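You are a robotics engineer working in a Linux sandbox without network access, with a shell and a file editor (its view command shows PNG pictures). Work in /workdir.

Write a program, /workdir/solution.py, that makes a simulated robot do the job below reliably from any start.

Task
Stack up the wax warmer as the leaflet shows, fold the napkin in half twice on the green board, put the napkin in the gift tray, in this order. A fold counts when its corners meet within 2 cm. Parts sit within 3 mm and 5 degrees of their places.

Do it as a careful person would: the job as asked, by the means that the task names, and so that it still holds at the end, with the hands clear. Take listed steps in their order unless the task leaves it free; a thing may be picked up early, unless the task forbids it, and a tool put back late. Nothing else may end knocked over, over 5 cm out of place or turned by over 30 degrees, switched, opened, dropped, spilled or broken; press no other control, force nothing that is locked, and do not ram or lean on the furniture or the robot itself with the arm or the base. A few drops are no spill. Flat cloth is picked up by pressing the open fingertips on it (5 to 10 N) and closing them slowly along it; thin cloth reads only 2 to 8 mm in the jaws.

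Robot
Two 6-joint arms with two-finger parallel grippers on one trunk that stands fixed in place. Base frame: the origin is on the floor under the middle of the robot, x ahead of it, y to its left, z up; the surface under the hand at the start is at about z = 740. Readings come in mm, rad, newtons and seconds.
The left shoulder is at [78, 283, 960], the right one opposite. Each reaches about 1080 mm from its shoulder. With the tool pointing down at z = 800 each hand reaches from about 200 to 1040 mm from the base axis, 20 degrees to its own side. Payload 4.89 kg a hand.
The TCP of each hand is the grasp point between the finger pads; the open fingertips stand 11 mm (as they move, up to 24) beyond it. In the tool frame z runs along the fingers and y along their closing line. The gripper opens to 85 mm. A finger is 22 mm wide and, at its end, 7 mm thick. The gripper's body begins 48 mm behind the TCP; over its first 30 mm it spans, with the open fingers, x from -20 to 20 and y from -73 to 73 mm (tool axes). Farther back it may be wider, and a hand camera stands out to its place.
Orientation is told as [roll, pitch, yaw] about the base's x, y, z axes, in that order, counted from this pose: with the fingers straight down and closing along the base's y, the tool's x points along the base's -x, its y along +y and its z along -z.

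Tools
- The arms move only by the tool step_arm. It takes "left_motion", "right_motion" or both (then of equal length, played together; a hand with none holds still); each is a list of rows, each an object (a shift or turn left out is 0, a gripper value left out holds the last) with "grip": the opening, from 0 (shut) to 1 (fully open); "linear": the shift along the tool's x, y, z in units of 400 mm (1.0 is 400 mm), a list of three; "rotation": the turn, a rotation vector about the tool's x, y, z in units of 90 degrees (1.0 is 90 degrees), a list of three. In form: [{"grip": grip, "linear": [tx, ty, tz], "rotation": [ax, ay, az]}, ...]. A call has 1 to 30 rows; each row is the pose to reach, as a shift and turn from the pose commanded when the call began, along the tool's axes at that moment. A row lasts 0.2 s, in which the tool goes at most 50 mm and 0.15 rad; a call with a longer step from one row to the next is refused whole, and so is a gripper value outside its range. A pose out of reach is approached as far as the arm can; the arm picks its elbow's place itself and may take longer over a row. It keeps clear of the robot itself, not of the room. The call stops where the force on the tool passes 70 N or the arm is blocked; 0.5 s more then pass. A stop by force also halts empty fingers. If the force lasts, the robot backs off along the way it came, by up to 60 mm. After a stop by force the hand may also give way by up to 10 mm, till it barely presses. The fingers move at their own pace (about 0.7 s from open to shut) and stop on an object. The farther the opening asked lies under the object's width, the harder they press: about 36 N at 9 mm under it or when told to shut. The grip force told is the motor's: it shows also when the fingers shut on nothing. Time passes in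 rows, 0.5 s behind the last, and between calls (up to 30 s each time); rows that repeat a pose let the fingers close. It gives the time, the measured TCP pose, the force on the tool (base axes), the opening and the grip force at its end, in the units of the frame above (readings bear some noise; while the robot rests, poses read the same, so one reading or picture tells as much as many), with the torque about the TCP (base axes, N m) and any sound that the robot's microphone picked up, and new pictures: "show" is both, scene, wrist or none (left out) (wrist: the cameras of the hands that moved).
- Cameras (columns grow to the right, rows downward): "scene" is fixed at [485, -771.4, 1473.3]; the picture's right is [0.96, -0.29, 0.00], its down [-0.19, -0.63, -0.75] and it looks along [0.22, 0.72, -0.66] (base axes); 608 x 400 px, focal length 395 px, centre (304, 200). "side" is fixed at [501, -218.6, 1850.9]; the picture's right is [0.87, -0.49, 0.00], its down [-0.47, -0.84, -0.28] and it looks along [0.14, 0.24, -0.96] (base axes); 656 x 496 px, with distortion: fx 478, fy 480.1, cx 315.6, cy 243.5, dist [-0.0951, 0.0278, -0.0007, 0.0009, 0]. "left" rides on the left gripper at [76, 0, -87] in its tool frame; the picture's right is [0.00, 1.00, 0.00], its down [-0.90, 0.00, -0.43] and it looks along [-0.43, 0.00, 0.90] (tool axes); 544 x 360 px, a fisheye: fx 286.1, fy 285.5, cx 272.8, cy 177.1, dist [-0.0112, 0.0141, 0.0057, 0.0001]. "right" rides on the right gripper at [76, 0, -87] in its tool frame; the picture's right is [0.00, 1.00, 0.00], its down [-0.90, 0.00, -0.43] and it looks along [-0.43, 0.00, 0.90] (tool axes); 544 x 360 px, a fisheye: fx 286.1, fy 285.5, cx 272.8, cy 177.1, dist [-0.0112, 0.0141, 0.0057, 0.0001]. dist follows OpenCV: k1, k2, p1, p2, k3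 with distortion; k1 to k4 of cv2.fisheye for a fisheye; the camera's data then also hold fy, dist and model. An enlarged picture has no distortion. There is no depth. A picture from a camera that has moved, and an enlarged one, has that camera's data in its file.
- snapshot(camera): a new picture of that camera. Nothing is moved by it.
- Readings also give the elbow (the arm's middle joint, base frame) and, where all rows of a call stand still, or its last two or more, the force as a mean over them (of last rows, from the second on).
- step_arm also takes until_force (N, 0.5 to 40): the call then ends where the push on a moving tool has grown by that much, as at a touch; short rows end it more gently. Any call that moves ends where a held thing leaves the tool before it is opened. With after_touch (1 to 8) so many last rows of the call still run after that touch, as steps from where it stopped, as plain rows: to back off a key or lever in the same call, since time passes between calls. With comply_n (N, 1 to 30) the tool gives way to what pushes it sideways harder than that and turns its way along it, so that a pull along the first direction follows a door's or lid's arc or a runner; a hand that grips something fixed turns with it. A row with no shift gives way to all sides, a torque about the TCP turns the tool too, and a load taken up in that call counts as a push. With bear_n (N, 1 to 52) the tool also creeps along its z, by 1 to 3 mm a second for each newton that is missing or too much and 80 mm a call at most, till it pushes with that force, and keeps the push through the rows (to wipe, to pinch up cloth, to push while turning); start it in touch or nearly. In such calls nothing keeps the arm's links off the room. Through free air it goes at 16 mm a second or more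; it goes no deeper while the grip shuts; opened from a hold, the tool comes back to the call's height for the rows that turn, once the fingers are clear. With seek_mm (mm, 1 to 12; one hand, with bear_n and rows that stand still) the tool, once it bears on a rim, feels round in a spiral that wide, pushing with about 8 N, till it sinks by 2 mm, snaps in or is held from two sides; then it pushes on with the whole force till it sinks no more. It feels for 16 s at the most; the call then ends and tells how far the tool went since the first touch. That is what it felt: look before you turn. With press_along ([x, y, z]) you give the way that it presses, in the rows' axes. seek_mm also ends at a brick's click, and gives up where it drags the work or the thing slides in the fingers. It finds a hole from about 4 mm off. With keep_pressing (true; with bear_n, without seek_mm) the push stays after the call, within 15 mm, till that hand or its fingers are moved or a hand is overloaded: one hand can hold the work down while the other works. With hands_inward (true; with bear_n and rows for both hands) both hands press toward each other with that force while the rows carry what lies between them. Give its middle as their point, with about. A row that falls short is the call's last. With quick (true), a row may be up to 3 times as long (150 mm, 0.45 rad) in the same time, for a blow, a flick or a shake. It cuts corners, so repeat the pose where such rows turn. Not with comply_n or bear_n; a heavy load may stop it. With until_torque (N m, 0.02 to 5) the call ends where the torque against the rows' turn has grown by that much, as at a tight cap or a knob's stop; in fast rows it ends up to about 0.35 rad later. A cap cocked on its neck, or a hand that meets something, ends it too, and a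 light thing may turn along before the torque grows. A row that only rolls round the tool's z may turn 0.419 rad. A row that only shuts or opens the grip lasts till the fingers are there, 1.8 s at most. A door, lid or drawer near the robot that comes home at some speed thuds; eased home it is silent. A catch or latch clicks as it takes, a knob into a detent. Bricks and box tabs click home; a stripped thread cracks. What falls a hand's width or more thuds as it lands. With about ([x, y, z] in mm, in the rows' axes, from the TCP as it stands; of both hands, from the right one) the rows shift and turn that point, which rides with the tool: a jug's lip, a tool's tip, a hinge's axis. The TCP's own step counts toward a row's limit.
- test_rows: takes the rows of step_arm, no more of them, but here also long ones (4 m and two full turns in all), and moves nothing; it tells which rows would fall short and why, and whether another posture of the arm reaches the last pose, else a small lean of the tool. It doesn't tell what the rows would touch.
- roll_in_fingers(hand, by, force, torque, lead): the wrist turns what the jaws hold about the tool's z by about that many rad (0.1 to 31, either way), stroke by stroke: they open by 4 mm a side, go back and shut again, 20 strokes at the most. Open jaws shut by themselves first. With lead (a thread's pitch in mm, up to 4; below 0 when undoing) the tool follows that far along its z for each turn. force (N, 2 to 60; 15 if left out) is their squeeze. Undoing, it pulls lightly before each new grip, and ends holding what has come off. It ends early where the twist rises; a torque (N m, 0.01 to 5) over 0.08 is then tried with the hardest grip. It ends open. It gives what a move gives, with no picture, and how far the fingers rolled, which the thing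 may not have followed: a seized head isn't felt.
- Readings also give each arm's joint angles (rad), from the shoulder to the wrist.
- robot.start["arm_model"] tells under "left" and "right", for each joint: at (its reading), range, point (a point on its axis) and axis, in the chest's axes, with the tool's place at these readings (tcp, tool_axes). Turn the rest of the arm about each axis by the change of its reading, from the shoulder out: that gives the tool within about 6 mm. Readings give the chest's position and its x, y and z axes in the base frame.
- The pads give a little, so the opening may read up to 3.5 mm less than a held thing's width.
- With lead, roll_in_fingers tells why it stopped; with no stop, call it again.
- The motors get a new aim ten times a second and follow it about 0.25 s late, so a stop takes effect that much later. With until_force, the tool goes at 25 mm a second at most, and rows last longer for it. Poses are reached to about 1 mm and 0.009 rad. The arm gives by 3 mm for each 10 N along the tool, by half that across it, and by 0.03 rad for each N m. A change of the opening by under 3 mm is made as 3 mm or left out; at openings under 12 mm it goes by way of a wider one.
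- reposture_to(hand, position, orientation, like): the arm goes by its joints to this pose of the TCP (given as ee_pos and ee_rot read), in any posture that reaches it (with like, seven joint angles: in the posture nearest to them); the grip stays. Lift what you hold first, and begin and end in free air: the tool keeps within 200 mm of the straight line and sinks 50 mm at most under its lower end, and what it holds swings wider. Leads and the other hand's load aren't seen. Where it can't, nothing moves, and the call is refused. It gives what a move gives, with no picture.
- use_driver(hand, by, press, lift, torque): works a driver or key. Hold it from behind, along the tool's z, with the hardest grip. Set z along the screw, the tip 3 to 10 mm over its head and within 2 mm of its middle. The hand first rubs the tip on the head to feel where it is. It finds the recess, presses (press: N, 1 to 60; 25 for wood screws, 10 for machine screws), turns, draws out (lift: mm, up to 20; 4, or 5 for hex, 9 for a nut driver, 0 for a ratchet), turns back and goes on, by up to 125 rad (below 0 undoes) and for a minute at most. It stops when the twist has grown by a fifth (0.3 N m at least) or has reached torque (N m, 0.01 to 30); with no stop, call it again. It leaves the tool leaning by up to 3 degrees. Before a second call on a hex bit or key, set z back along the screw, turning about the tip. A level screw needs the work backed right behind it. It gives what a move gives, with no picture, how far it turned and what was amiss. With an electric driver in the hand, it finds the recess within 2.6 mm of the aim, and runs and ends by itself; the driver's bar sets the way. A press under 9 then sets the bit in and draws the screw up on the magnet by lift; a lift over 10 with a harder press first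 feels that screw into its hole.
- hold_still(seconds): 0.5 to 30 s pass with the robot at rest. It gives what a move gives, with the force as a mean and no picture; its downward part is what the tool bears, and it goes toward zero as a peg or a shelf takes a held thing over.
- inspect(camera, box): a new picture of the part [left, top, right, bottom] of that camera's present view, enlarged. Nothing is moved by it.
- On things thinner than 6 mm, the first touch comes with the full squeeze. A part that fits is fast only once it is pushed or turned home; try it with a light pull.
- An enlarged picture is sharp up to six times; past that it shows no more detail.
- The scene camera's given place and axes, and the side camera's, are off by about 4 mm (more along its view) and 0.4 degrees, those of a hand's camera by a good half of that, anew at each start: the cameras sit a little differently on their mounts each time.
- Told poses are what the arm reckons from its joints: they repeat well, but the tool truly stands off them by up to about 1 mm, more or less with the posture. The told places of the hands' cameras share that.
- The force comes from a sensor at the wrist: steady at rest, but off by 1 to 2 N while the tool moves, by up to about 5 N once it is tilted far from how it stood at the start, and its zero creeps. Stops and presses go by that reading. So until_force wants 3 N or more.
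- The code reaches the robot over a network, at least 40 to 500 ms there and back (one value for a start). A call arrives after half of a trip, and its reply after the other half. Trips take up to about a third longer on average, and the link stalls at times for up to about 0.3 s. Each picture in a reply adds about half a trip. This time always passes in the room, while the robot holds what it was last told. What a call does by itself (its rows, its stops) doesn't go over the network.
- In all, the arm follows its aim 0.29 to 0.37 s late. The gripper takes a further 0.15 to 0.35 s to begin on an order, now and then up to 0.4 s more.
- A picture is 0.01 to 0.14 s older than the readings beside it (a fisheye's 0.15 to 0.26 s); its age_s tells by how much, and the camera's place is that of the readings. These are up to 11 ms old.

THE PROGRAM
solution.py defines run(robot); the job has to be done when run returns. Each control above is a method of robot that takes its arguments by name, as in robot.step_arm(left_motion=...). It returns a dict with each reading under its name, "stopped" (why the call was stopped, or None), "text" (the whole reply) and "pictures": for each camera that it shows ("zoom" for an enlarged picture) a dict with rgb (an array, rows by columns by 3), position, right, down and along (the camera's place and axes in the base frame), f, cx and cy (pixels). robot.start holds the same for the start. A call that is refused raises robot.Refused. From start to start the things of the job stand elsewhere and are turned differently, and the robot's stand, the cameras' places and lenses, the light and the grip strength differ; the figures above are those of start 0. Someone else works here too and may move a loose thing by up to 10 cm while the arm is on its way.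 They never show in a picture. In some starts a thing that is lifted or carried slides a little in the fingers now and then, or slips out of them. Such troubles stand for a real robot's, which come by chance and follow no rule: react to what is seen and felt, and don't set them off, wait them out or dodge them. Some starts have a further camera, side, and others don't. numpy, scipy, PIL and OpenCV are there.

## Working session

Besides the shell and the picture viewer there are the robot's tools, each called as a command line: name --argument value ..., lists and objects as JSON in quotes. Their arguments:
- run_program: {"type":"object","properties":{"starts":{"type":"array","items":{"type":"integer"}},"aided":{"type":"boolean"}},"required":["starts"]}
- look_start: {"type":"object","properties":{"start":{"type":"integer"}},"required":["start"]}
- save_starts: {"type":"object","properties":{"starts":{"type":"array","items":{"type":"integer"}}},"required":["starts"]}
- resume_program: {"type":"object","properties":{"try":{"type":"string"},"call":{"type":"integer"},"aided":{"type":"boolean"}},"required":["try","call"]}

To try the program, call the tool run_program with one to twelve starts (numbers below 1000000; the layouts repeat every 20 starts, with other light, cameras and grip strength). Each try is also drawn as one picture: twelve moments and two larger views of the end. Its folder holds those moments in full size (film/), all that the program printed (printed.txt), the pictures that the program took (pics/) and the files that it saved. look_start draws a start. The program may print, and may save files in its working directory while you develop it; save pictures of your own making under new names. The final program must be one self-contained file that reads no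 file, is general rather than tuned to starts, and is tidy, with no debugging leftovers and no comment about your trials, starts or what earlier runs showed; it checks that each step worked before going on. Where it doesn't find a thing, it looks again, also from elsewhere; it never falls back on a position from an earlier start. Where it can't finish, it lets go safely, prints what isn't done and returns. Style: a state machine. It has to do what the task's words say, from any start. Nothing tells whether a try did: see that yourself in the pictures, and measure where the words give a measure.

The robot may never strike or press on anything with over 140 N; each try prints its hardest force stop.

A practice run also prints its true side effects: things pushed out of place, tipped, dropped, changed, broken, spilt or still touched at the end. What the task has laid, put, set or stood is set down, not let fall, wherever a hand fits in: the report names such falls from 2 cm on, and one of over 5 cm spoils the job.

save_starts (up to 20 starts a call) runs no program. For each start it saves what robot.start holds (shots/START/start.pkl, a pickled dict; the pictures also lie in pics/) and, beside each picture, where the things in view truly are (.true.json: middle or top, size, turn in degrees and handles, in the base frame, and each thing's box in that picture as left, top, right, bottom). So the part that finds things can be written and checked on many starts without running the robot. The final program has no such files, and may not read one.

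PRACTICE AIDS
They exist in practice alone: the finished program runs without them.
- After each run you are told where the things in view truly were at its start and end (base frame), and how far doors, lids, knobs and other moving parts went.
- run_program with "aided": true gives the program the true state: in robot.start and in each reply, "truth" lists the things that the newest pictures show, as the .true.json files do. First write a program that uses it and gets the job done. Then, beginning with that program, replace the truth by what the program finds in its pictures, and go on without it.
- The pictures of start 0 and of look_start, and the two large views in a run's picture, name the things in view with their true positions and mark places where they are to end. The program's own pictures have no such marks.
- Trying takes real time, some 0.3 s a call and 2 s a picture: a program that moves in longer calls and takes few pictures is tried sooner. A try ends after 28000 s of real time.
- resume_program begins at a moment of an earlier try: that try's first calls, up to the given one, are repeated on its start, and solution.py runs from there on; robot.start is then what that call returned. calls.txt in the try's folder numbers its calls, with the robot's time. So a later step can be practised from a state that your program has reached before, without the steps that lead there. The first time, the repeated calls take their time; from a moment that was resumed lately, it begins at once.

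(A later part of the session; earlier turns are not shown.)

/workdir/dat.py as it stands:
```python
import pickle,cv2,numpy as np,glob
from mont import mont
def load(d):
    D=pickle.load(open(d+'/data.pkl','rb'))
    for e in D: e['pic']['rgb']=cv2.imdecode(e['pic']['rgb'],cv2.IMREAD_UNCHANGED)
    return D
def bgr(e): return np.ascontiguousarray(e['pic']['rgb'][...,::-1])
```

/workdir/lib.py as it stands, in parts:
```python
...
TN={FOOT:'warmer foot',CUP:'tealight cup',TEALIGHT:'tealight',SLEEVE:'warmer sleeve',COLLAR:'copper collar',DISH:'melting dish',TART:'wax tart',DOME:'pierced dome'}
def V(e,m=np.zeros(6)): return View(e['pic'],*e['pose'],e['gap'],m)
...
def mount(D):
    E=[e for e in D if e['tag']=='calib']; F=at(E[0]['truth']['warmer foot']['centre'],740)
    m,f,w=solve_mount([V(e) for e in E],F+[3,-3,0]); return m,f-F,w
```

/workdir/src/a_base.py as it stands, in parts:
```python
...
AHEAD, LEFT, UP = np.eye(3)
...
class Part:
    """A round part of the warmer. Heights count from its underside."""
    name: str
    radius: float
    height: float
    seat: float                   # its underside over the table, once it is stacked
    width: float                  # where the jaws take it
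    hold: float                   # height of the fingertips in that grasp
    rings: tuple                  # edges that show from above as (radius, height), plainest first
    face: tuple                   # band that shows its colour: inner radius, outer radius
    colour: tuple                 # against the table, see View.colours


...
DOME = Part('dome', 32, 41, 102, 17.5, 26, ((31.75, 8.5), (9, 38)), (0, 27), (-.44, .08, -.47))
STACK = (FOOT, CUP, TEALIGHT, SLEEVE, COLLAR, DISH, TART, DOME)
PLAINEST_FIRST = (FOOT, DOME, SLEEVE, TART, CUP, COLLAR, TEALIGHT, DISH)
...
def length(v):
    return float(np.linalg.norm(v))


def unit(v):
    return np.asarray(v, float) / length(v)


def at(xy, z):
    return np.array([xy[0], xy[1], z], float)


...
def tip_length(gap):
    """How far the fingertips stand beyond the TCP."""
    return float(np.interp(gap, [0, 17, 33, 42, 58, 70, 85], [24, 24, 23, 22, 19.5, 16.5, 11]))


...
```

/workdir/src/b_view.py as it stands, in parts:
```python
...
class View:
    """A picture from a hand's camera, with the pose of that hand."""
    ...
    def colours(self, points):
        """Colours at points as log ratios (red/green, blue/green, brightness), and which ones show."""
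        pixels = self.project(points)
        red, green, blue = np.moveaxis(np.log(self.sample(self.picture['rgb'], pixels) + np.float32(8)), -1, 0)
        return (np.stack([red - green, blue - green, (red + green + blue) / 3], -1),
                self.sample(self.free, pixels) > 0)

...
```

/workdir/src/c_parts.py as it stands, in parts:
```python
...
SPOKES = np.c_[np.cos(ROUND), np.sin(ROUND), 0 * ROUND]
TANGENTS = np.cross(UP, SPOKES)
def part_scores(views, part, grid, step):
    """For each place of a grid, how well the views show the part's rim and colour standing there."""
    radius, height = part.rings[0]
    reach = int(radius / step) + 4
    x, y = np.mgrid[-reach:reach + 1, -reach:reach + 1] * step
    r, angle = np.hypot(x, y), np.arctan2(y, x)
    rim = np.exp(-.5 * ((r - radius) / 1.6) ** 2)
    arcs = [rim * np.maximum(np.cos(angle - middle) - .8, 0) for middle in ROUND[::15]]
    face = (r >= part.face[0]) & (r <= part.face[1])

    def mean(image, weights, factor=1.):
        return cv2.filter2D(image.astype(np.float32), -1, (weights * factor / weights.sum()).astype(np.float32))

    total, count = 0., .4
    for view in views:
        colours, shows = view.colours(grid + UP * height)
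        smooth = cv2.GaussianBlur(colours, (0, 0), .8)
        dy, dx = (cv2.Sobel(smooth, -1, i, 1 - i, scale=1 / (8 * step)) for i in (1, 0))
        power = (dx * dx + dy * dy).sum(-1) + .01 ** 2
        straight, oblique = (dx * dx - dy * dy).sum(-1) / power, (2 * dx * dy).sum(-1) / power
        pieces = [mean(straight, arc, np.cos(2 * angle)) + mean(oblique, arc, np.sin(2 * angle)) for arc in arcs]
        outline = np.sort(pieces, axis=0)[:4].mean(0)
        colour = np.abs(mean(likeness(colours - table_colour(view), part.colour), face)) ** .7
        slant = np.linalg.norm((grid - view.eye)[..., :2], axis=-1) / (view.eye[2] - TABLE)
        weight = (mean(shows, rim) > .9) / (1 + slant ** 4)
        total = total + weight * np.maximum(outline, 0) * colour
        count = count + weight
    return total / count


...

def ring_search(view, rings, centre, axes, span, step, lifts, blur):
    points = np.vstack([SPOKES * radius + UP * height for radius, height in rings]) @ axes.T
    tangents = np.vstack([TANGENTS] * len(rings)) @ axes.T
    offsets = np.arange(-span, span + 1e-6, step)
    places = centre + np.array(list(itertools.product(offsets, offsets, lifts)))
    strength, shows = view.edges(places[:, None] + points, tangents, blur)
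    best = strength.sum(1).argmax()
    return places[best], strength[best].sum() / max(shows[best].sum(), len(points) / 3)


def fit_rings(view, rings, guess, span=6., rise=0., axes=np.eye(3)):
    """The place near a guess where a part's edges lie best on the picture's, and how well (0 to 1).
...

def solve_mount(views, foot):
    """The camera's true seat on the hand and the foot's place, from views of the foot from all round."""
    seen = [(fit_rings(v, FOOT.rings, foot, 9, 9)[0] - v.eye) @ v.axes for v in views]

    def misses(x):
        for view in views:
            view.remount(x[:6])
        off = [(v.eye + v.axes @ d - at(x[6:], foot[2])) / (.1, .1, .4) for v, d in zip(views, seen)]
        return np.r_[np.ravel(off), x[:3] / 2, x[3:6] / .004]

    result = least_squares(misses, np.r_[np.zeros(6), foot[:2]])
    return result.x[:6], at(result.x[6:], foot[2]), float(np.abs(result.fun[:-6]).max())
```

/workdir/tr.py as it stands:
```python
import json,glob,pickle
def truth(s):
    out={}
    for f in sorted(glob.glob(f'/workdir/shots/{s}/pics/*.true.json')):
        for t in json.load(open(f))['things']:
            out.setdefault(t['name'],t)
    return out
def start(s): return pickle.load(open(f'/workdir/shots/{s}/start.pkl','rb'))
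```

View /workdir/view/a.png

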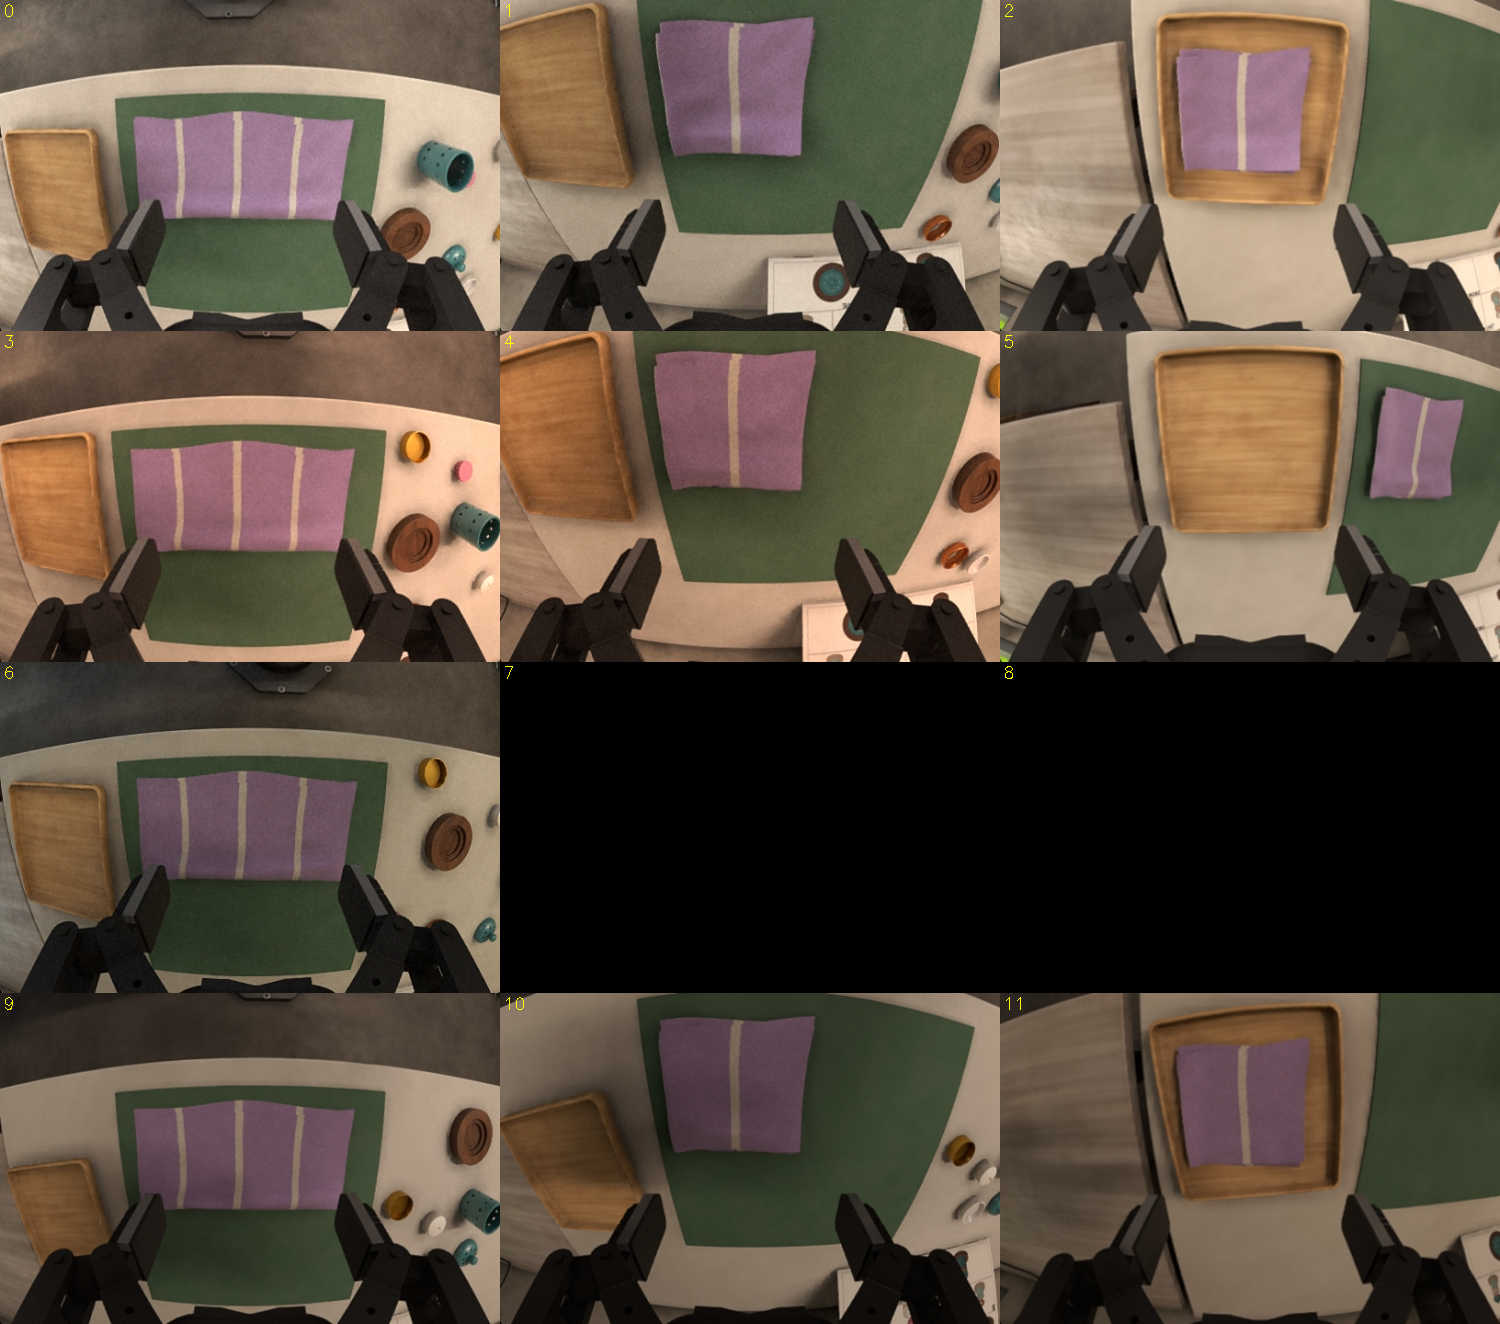

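```bash
cd /workdir && python3 - <<'EOF'
s=open('src/a_base.py').read()
a=s.index("    rings: tuple"); b=s.index("STACK = (")
s=s[:a]+'''    rims: tuple                   # edges that show from above as (radius, height), plainest first
    skirts: tuple                 # edges that show only on the camera's side
    face: tuple                   # band that shows its colour: inner radius, outer radius
    colour: tuple                 # against the table, see View.colours


FOOT = Part('foot', 46, 20, 0, 92, 0, ((46, 19), (29.5, 19)), (), (0, 42), (.31, -.23, -.95))
CUP = Part('tealight cup', 21.5, 18, 9, 43, 11.5, ((21.5, 18),), ((21.25, 0),), (0, 19), (.32, -1.08, -1.0))
TEALIGHT = Part('tealight', 19, 32, 13, 38, 16, ((19, 24),), ((19, 1),), (4, 16), (-.02, .02, .27))
SLEEVE = Part('sleeve', 29, 70, 14, 58, 42, ((29, 69), (25, 69)), ((29, 1),), (24, 28), (-.31, .06, -.5))
COLLAR = Part('collar', 29, 19, 77, 58, 9, ((29, 18), (25, 18)), ((29, 7),), (22, 28), (.35, -.30, -.7))
DISH = Part('dish', 29, 20, 89, 58, 10, ((29, 19), (26, 20)), ((29, 7),), (0, 27), (0, .03, .14))
TART = Part('wax tart', 17, 16, 101, 34, 7.5, ((16.6, 15),), ((16.6, 1),), (0, 14), (.45, .21, -.05))
DOME = Part('dome', 32, 41, 102, 17.5, 26, ((31.75, 8.5), (9, 38)), (), (0, 27), (-.44, .08, -.47))
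'''+s[b:]
open('src/a_base.py','w').write(s)
s=open('src/c_parts.py').read()
a=s.index("def ring_search"); b=s.index("def solve_mount")
s=s[:a]+'''def fit_part(view, part, guess, span=6., rise=0., near_half=False):
    """The place near a guess where a part's edges lie best on the picture's, and how well (0 to 1).

    With rise, the height is free by that much, too. near_half is for a part with others on it.
    """
    facing = SPOKES @ (view.eye - guess)
    edges = [(ring, facing > (-10 if near_half else -np.inf)) for ring in part.rims]
    edges += [(ring, facing > ring[0]) for ring in part.skirts]
    points = np.vstack([SPOKES[seen] * radius + UP * height for (radius, height), seen in edges])
    tangents = np.vstack([TANGENTS[seen] for _, seen in edges])
    scale = view.focal[0] / length(guess + UP * part.height - view.eye)
    fine = np.linspace(-1, 1, 5) if rise else np.zeros(1)
    stages = ((span, .75, np.arange(-rise, rise + 1e-6, 1.5), round(max(1.2, scale * .6), 1)),
              (1., .25, fine * 1.2, 1.2), (.21, .07, fine * .3, 1.2))
    place = guess
    for reach, step, lifts, blur in stages:
        offsets = np.arange(-reach, reach + 1e-6, step)
        places = place + np.array(list(itertools.product(offsets, offsets, lifts)))
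        strength, shows = view.edges(places[:, None] + points, tangents, blur)
        best = strength.sum(1).argmax()
        place = places[best]
    return place, float(strength[best].sum() / max(shows[best].sum(), len(points) / 3))


'''+s[b:]
s=s.replace("fit_rings(v, FOOT.rings, foot, 9, 9)","fit_part(v, FOOT, foot, 9, 9)").replace("part.rings[0]","part.rims[0]")
open('src/c_parts.py','w').write(s)
EOF
cat > t8.py <<'EOF'
from lib import *
M={}; DD={}
for d in sorted(glob.glob('runs/016*')):
    DD[d]=load(d); M[d],df,w=mount(DD[d]); print(np.round(df,1),round(w,1),end=' ')
print()
pickle.dump(M,open('mounts.pkl','wb'))
f1=lambda v:'('+','.join('%4.1f'%x for x in v)+')'
for p in STACK[1:]:
  print(p.name,'| raw-zoom look, at-lookz, held(tool)-grasp(tool), placed top-foot, foot held-placed')
  for d,D in DD.items():
    m=M[d]
    def fit(tag,part=p,rise=0,**k):
        e=[e for e in D if e['tag']==tag+' '+TN[p]][-1]; t=e['truth'][TN[part]]; c=at(t['centre'],t['centre'][2]-part.height/2)
        if tag[:4]=='plac' or part is FOOT: c[2]=740+part.seat
        elif tag in('look','lookz','at','grasp'): c[2]=740
        f,q=fit_part(V(e,m),part,c,4,rise,**k); return f,q,e,c
    try:
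      a,b,c,g,h=fit('look'),fit('lookz'),fit('at'),fit('grasp'),fit('held',rise=4.5); hr=fit('hover',rise=4.5); t=fit('placedz'); F=fit('placedz',FOOT,near_half=True); F2=fit('held',FOOT,near_half=True)
    except IndexError: continue
    tool=lambda x,P=None: x[2]['pose'][1].T@((x[0] if P is None else P)-x[2]['pose'][0])
    print('  ',f1((a[0]-b[0])[:2]),f1((c[0]-b[0])[:2]),f1(tool(h)-tool(g,b[0])),f1(tool(hr)-tool(g,b[0])),'y%4.1f'%tool(h)[1],f1((t[0]-F[0])[:2]),f1((F2[0]-F2[3]-F[0]+F[3])[:2]),'q',*['%.2f'%x[1] for x in(a,b,c,h,t,F,F2)])
EOF
python3 t8.py
```

```text
[ 1.3 -0.1  0. ] 1.0 [-1.9  0.5  0. ] 2.4 [-0.7 -1.4  0. ] 1.6 [1.1 1.2 0. ] 2.6 [-1.6  0.3  0. ] 1.5 [ 1.6 -0.8  0. ] 1.5 
tealight cup | raw-zoom look, at-lookz, held(tool)-grasp(tool), placed top-foot, foot held-placed
   (-0.2,-0.4) ( 0.0,-0.5) ( 0.0,-0.5,-0.0) (-1.0,-0.6, 2.8) y-0.0 ( 0.1, 0.3) (-0.2,-0.0) q 0.89 0.84 0.87 0.71 0.88 0.79 0.78
   ( 0.0,-0.3) ( 0.1,-0.3) (-0.9,-0.6, 2.0) ( 0.1,-1.1, 0.5) y 0.6 ( 0.5,-0.2) ( 0.1, 0.3) q 0.87 0.82 0.86 0.73 0.87 0.73 0.75
   (-0.2,-0.3) (-0.2,-0.8) (-0.6, 0.4, 0.2) (-0.2, 0.6, 0.8) y-2.1 (-0.5,-0.1) ( 0.5, 1.0) q 0.89 0.85 0.86 0.72 0.89 0.77 0.79
   (-0.1,-0.6) (-0.1,-0.6) ( 0.1, 0.2,-0.2) ( 0.7,-0.1, 0.3) y 1.5 (-0.2, 0.3) (-0.5, 0.0) q 0.87 0.82 0.85 0.72 0.87 0.76 0.73
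   (-0.2,-0.4) (-0.1,-0.5) (-0.1,-0.1,-0.4) (-2.2, 0.2, 3.3) y 0.3 ( 0.0, 0.1) ( 0.4,-1.0) q 0.88 0.85 0.87 0.71 0.89 0.77 0.79
   (-0.2,-0.3) (-0.5,-0.2) (-0.0,-0.1,-0.1) (-1.8,-0.6, 4.5) y-0.3 ( 0.1,-0.1) (-0.3, 0.0) q 0.88 0.83 0.85 0.71 0.86 0.78 0.77
tealight | raw-zoom look, at-lookz, held(tool)-grasp(tool), placed top-foot, foot held-placed
   (-0.5,-0.2) (-0.3, 0.0) (-1.0, 0.2, 1.1) (-0.9, 0.1, 1.4) y-0.2 (-0.6, 0.8) ( 0.3,-0.3) q 0.76 0.74 0.70 0.73 0.79 0.76 0.78
   (-0.6,-0.3) (-0.2,-0.2) (-0.6, 0.1, 1.0) (-0.2,-0.0, 0.7) y-0.1 (-0.4, 0.1) ( 0.2, 0.0) q 0.75 0.65 0.61 0.79 0.77 0.73 0.72
   (-0.4,-0.5) (-0.7,-0.8) (-0.5, 0.3, 1.6) (-0.6,-0.0, 1.9) y-1.7 (-0.4,-1.2) (-0.7,-0.6) q 0.75 0.74 0.60 0.80 0.79 0.75 0.77
   (-0.4,-0.3) (-0.6, 0.1) (-0.6, 0.0, 1.5) (-0.3,-0.0, 1.4) y 1.4 ( 0.4,-0.2) (-0.6, 0.1) q 0.76 0.68 0.58 0.63 0.84 0.79 0.79
   (-1.1,-0.3) ( 0.1,-0.1) (-0.4, 0.5, 0.8) (-0.4, 0.2, 1.1) y 0.5 ( 0.3, 0.8) (-1.0, 0.4) q 0.71 0.69 0.62 0.79 0.76 0.75 0.73
   (-0.7,-0.4) (-0.8,-0.2) ( 0.5,-0.1, 0.9) ( 0.4,-0.3, 1.5) y-0.4 ( 0.9,-0.6) (-0.4,-0.3) q 0.73 0.72 0.60 0.73 0.85 0.76 0.77
sleeve | raw-zoom look, at-lookz, held(tool)-grasp(tool), placed top-foot, foot held-placed
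   (-0.5,-0.1) ( 0.2,-0.5) ( 0.5,-0.2,-0.6) (-0.4,-0.6, 1.2) y-0.5 ( 0.0,-0.9) (-0.7, 0.0) q 0.79 0.77 0.75 0.79 0.81 0.78 0.78
   (-0.8, 0.0) (-0.5,-0.3) ( 1.0, 0.4,-0.6) (-1.3, 0.1, 1.5) y-0.8 ( 0.4,-0.1) (-1.2, 0.2) q 0.74 0.75 0.74 0.71 0.80 0.78 0.79
   (-0.6,-0.1) (-0.4,-0.7) (-0.2,-0.6, 0.1) (-0.1,-0.9, 0.4) y-1.9 ( 0.1,-0.1) (-1.2,-0.9) q 0.77 0.77 0.73 0.77 0.79 0.81 0.80
   (-0.6,-0.4) (-0.6,-0.2) ( 0.8,-0.7, 0.0) ( 0.9,-1.8, 0.5) y 1.5 (-1.2, 0.2) (-1.7, 0.5) q 0.77 0.73 0.70 0.80 0.80 0.80 0.79
   (-0.6, 0.1) (-0.3,-0.2) ( 0.9,-0.3,-0.5) (-1.0, 0.3, 1.0) y 0.1 (-0.7, 0.0) ( 0.1,-1.1) q 0.78 0.75 0.75 0.77 0.80 0.83 0.80
   (-0.5,-0.3) (-0.4,-0.4) ( 0.2,-1.0, 0.1) (-0.2,-1.1, 0.9) y-0.8 ( 0.2, 0.0) (-0.8, 0.4) q 0.77 0.74 0.74 0.80 0.81 0.80 0.80
collar | raw-zoom look, at-lookz, held(tool)-grasp(tool), placed top-foot, foot held-placed
   ( 0.5,-0.2) ( 0.5,-0.1) ( 0.1,-1.3,-0.7) (-1.0,-1.4, 0.8) y-0.6 (-0.4,-1.4) ( 0.2,-0.4) q 0.82 0.70 0.76 0.77 0.76 0.80 0.82
   ( 0.5, 0.0) ( 0.1,-0.5) ( 0.4, 0.3,-0.1) (-1.0, 0.3, 1.7) y 1.0 (-0.2,-0.2) ( 0.5, 0.1) q 0.80 0.69 0.75 0.74 0.78 0.82 0.84
   ( 0.0,-0.1) (-0.4,-0.2) ( 0.0, 0.9,-0.2) (-0.9, 0.8, 1.3) y-1.9 ( 1.4,-0.1) ( 0.9, 0.5) q 0.84 0.73 0.79 0.75 0.79 0.79 0.81
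   ( 0.2,-0.4) (-1.0,-0.9) ( 0.3, 0.4, 0.1) (-0.9, 0.3, 1.7) y 1.5 (-0.1,-0.8) ( 0.1, 0.4) q 0.84 0.74 0.76 0.79 0.79 0.81 0.83
   (-0.1, 0.2) ( 0.2,-0.6) (-0.9,-0.8, 3.5) ( 2.8,-0.9, 4.1) y-0.7 (-0.9,-0.5) (-0.1, 0.8) q 0.81 0.70 0.77 0.70 0.76 0.83 0.85
   ( 0.7,-0.6) (-0.6,-0.7) (-0.3,-0.2,-0.2) (-1.2,-0.2, 1.4) y-1.1 ( 1.2,-0.3) (-0.2,-0.2) q 0.81 0.70 0.78 0.74 0.78 0.79 0.81
dish | raw-zoom look, at-lookz, held(tool)-grasp(tool), placed top-foot, foot held-placed
   (-0.4,-0.4) (-0.1, 0.1) (-0.1,-0.5,-0.3) (-0.3,-1.0,-0.3) y-0.1 ( 0.3, 0.1) (-0.1,-0.3) q 0.73 0.71 0.70 0.72 0.65 0.81 0.81
   (-0.5,-0.5) (-0.3, 0.0) (-0.1, 0.2,-0.9) (-0.0,-0.4,-0.6) y 0.4 (-0.1,-0.8) ( 0.8, 0.0) q 0.75 0.71 0.67 0.72 0.71 0.83 0.85
   (-0.7,-0.0) (-0.3,-0.3) ( 0.7, 0.5,-1.0) ( 0.7,-0.3,-1.6) y-2.2 ( 0.7, 0.9) ( 1.4,-0.4) q 0.73 0.72 0.69 0.74 0.67 0.79 0.81
   ( 0.2,-0.9) (-0.7,-0.5) ( 0.6, 0.3,-0.5) (-0.5, 0.1, 0.7) y 0.2 (-0.2,-0.4) (-0.1, 0.4) q 0.73 0.70 0.62 0.60 0.63 0.81 0.84
   (-0.5,-0.0) (-0.1, 0.4) ( 0.8,-0.1,-1.4) ( 1.2,-0.4,-2.7) y 0.4 (-1.7, 0.2) (-0.4,-0.5) q 0.71 0.66 0.65 0.74 0.64 0.84 0.84
   (-0.6, 0.1) (-0.7,-0.2) ( 0.7,-0.2,-0.6) ( 1.1,-1.1,-1.7) y-0.5 (-1.3, 0.2) ( 0.5,-0.1) q 0.69 0.69 0.65 0.67 0.61 0.82 0.84
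wax tart | raw-zoom look, at-lookz, held(tool)-grasp(tool), placed top-foot, foot held-placed
   (-0.2, 0.2) (-0.1,-0.5) (-3.8,-1.1, 3.1) (-3.8,-1.4, 3.1) y-0.4 ( 2.2,-0.7) (-1.4, 0.2) q 0.68 0.47 0.65 0.63 0.59 0.82 0.81
   (-0.9,-0.9) (-0.8,-0.7) (-5.3,-0.7, 5.3) (-5.6,-0.9, 5.9) y-0.1 (-0.8,-1.0) ( 0.1,-0.2) q 0.64 0.45 0.61 0.81 0.49 0.82 0.84
   (-0.4,-0.1) (-0.7,-0.4) (-5.7,-0.6, 6.2) (-5.4,-1.0, 6.2) y-2.3 ( 1.1,-2.7) ( 1.6,-0.1) q 0.65 0.45 0.62 0.66 0.57 0.81 0.82
   ( 0.1,-0.2) (-0.6,-0.4) (-3.8, 0.4, 3.3) (-3.7, 0.3, 3.3) y 1.6 ( 1.9, 1.2) ( 1.2, 0.1) q 0.65 0.50 0.63 0.70 0.63 0.82 0.85
   (-0.6, 0.2) (-0.5,-0.5) (-5.2, 0.2, 5.5) (-5.1, 0.0, 5.5) y 0.8 ( 1.2,-0.8) (-0.2, 0.0) q 0.68 0.47 0.63 0.67 0.59 0.84 0.84
   ( 0.1,-0.0) (-1.1,-0.2) (-3.0,-0.3, 2.5) (-2.9,-1.0, 2.5) y-0.5 (-1.2,-0.9) ( 0.2,-0.1) q 0.65 0.50 0.66 0.65 0.59 0.82 0.83
dome | raw-zoom look, at-lookz, held(tool)-grasp(tool), placed top-foot, foot held-placed
   (-0.7,-0.1) (-1.1, 0.1) (-2.8, 0.4, 4.3) ( 1.5, 0.1,-1.2) y-0.4 ( 0.3,-0.1) (-1.9, 0.4) q 0.75 0.69 0.55 0.68 0.73 0.81 0.84
   (-0.9,-0.1) (-0.8,-0.1) ( 0.3,-0.1,-0.6) ( 0.5,-0.3,-1.0) y 0.1 ( 0.6,-0.7) ( 0.6, 0.1) q 0.77 0.67 0.63 0.70 0.72 0.82 0.83
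   (-0.8, 0.0) (-1.0,-0.6) (-0.8,-0.9, 1.5) (-0.3,-0.8, 1.3) y-2.3 (-1.0, 0.1) (-1.6,-0.3) q 0.78 0.72 0.62 0.68 0.77 0.80 0.83
   (-0.7, 0.0) (-1.4,-0.1) ( 0.7,-0.8, 0.3) ( 1.3,-0.8, 0.2) y 1.2 (-0.8, 0.5) ( 0.2,-0.2) q 0.74 0.66 0.60 0.76 0.77 0.82 0.85
   (-0.8, 0.1) (-0.2,-0.9) (-0.5,-0.4, 0.7) ( 0.7,-0.5,-0.8) y-0.0 (-1.7,-0.7) (-0.1,-0.2) q 0.70 0.70 0.56 0.73 0.76 0.84 0.83
   (-0.8,-0.3) (-1.4, 0.1) ( 1.2,-0.8,-0.0) ( 1.4,-0.3,-0.0) y-0.6 (-0.2, 0.2) (-0.2, 0.2) q 0.78 0.70 0.62 0.75 0.76 0.81 0.83
```

```bash
cd /workdir && cat > t10.py <<'EOF'
from lib import *
M=pickle.load(open('mounts.pkl','rb'))
for d,m in M.items():
    D=load(d); out=[]
    for e in [e for e in D if e['tag'].startswith('look ') and 'sleeve' not in e['tag']]:
      o=[]
      for mm in(m,0*m):
        v=V(e,mm); y=np.arange(-60,60,.1); tip=tip_length(e['gap'])
        P=v.tcp+(np.array([-9,0,tip-6])+y[:,None]*LEFT)@v.tool.T
        l=v.colours(P[None])[0][0,:,2]; g=np.gradient(cv2.GaussianBlur(l[None],(0,0),3)[0]); h=e['gap']/2
        a=y[np.argmax(g*(abs(y+h)<7))]; b=y[np.argmin(g*(abs(y-h)<7))]; o+=[(a+b)/2,b-a-e['gap']]
      out.append(o)
    print(d[-3:],np.round(np.median(out,0),1),np.round(np.std(out,0),1))
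    E=[e for e in D if e['tag']=='calib']; F=at(E[0]['truth']['warmer foot']['centre'],740)
    print('   ',[np.round(fit_part(V(e),FOOT,F,9,9)[0]-F,1).tolist() for e in E], F)
EOF
python3 t10.py
```

```text
101 [-0.3 -1.3 -1.6  1.7] [0.1 0.2 0.2 0.2]
    [[-1.3, -1.6, 5.5], [-0.5, 2.2, 6.0], [2.3, -2.8, 5.4], [-1.2, -1.6, 5.7]] [736. 329. 740.]
102 [ 0.2  0.5 -4.1 -0.2] [0.2 0.3 0.3 0.2]
    [[-1.7, -3.8, -0.9], [-5.9, -0.8, -1.6], [2.6, 0.2, -1.1], [-1.8, -3.7, 0.0]] [743. 181. 740.]
104 [-1.8 -0.  -4.2  0.8] [1.7 3.4 1.8 3.6]
    [[-2.2, -4.2, 1.5], [-3.7, -0.7, 0.3], [2.0, -3.2, 0.6], [-2.1, -4.7, 1.5]] [710. 198. 740.]
107 [ 1.4 -1.1  0.  -3.5] [0.7 1.1 0.8 1.4]
    [[4.1, -0.2, -7.4], [0.3, -1.9, -7.5], [3.0, 3.9, -7.5], [3.7, -0.2, -6.0]] [636. 286. 740.]
113 [0.3 0.6 1.8 0.4] [0.8 1.  0.7 2.1]
    [[-1.6, 0.8, 1.9], [-1.0, 0.3, 1.5], [-1.9, 0.6, 0.9], [-1.6, 0.0, 1.5]] [763. 259. 740.]
116 [-0.8 -1.7 -0.2 -1. ] [0.5 0.8 1.  2.4]
    [[0.4, -0.5, 0.9], [2.0, 0.4, 0.3], [0.9, -1.8, 1.0], [-0.2, -0.2, 1.5]] [668. 347. 740.]
```

```bash
cd /workdir && cat > t11.py <<'EOF'
from lib import *
from scipy import ndimage
M=pickle.load(open('mounts.pkl','rb')); DD={d:load(d) for d in M}
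for p in STACK[1:]:
  acc={'near':0,'far':0}; rs=np.arange(5,p.radius+2,.25); zs=np.arange(-2,p.height+2,.5)
  for d,D in DD.items():
    m=M[d]; E=lambda tag:[e for e in D if e['tag']==tag+' '+TN[p]][-1]
    try: b,g,h=E('lookz'),E('grasp'),E('held')
    except IndexError: continue
    c=fit_part(V(b,m),p,at(b['truth'][TN[p]]['centre'],740),4)[0]; t=g['pose'][1].T@(c-g['pose'][0]); v=V(h,m)
    c=v.tcp+v.tool@t; f=fit_part(v,p,c,3)[0]; c=c+v.tool[:,1]*((f-c)@v.tool[:,1])
    fa=SPOKES@unit((v.eye-c)*[1,1,0])
    for k,sel in(('near',fa>.45),('far',fa<-.3)):
        acc[k]=acc[k]+np.array([v.edges(c+rs[:,None,None]*SPOKES[sel]+UP*z,TANGENTS[sel],1.2)[0].mean(1) for z in zs])/6
  for k,A in acc.items():
    pk=np.argwhere((A==ndimage.maximum_filter(A,(7,7)))&(A>.3)); pk=sorted(pk,key=lambda q:-A[tuple(q)])[:5]
    print(p.name,k,[(float(rs[q[1]]),float(zs[q[0]]),round(float(A[tuple(q)]),2)) for q in pk])
EOF
python3 t11.py; python3 -c "
import tr,numpy as np
print([(s,*map(int,tr.truth(s)['warmer foot']['centre'][:2])) for s in range(20) if 'warmer foot' in tr.truth(s)])
print([t for t in tr.truth(0).values() if 'leaf' in t['name'] or 'tray' in t['name'] or 'board' in t['name']])"
```

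```text
tealight cup near [(21.5, 0.5, 0.73), (18.75, 14.5, 0.68), (11.75, 1.5, 0.46)]
tealight cup far [(19.75, 19.5, 0.76)]
tealight near [(19.25, 2.0, 0.93), (18.75, 23.0, 0.3)]
tealight far [(18.25, 24.5, 0.6)]
sleeve near [(28.5, -1.5, 0.9), (24.5, 67.0, 0.63), (22.0, 59.0, 0.6), (27.5, 68.0, 0.57), (19.5, 55.0, 0.56)]
sleeve far [(26.5, 71.5, 0.75), (24.75, 69.0, 0.71), (8.0, 27.0, 0.61), (5.25, 31.0, 0.61), (17.5, 13.5, 0.53)]
collar near [(28.75, 5.5, 0.87), (27.75, 17.5, 0.86), (25.75, 17.5, 0.82), (21.75, 11.5, 0.79), (24.0, 9.5, 0.78)]
collar far [(21.25, 0.5, 0.89), (27.25, 20.0, 0.88), (25.25, 20.0, 0.75), (21.5, 11.0, 0.73), (12.75, 11.0, 0.69)]
dish near [(28.75, 5.0, 0.93), (29.25, -2.0, 0.72), (26.0, 20.0, 0.69), (27.75, 19.0, 0.67), (24.75, 13.0, 0.57)]
dish far [(27.5, 21.0, 0.76), (19.5, 11.0, 0.44)]
wax tart near [(14.0, 0.0, 0.54), (13.5, 12.5, 0.52), (15.0, 15.0, 0.52), (5.25, -1.5, 0.49), (9.75, 6.0, 0.48)]
wax tart far [(15.0, 17.5, 0.72)]
dome near [(5.75, 22.0, 0.74), (31.25, -1.5, 0.74), (5.0, 31.0, 0.59), (5.75, 41.0, 0.56), (31.0, 24.0, 0.48)]
dome far [(5.0, 42.5, 0.81), (5.25, 27.0, 0.63), (6.5, 2.5, 0.31)]
[(0, 702, 433), (1, 736, 329), (2, 743, 181), (3, 571, 376), (4, 710, 198), (5, 593, 191), (6, 709, 308), (7, 636, 286), (8, 685, 350), (9, 758, 332), (10, 633, 242), (11, 735, 266), (12, 753, 316), (13, 763, 259), (14, 737, 162), (15, 762, 337), (16, 668, 347), (17, 834, 193), (18, 787, 152), (19, 678, 244)]
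[{'name': 'green board', 'top': [710.0, -70.0, 744.0], 'size': [356.0, 356.0], 'yaw': -90.0}, {'name': 'gift tray', 'top': [711.0, -386.0, 745.0], 'size': [190.0, 210.0], 'yaw': -88.0}]
```

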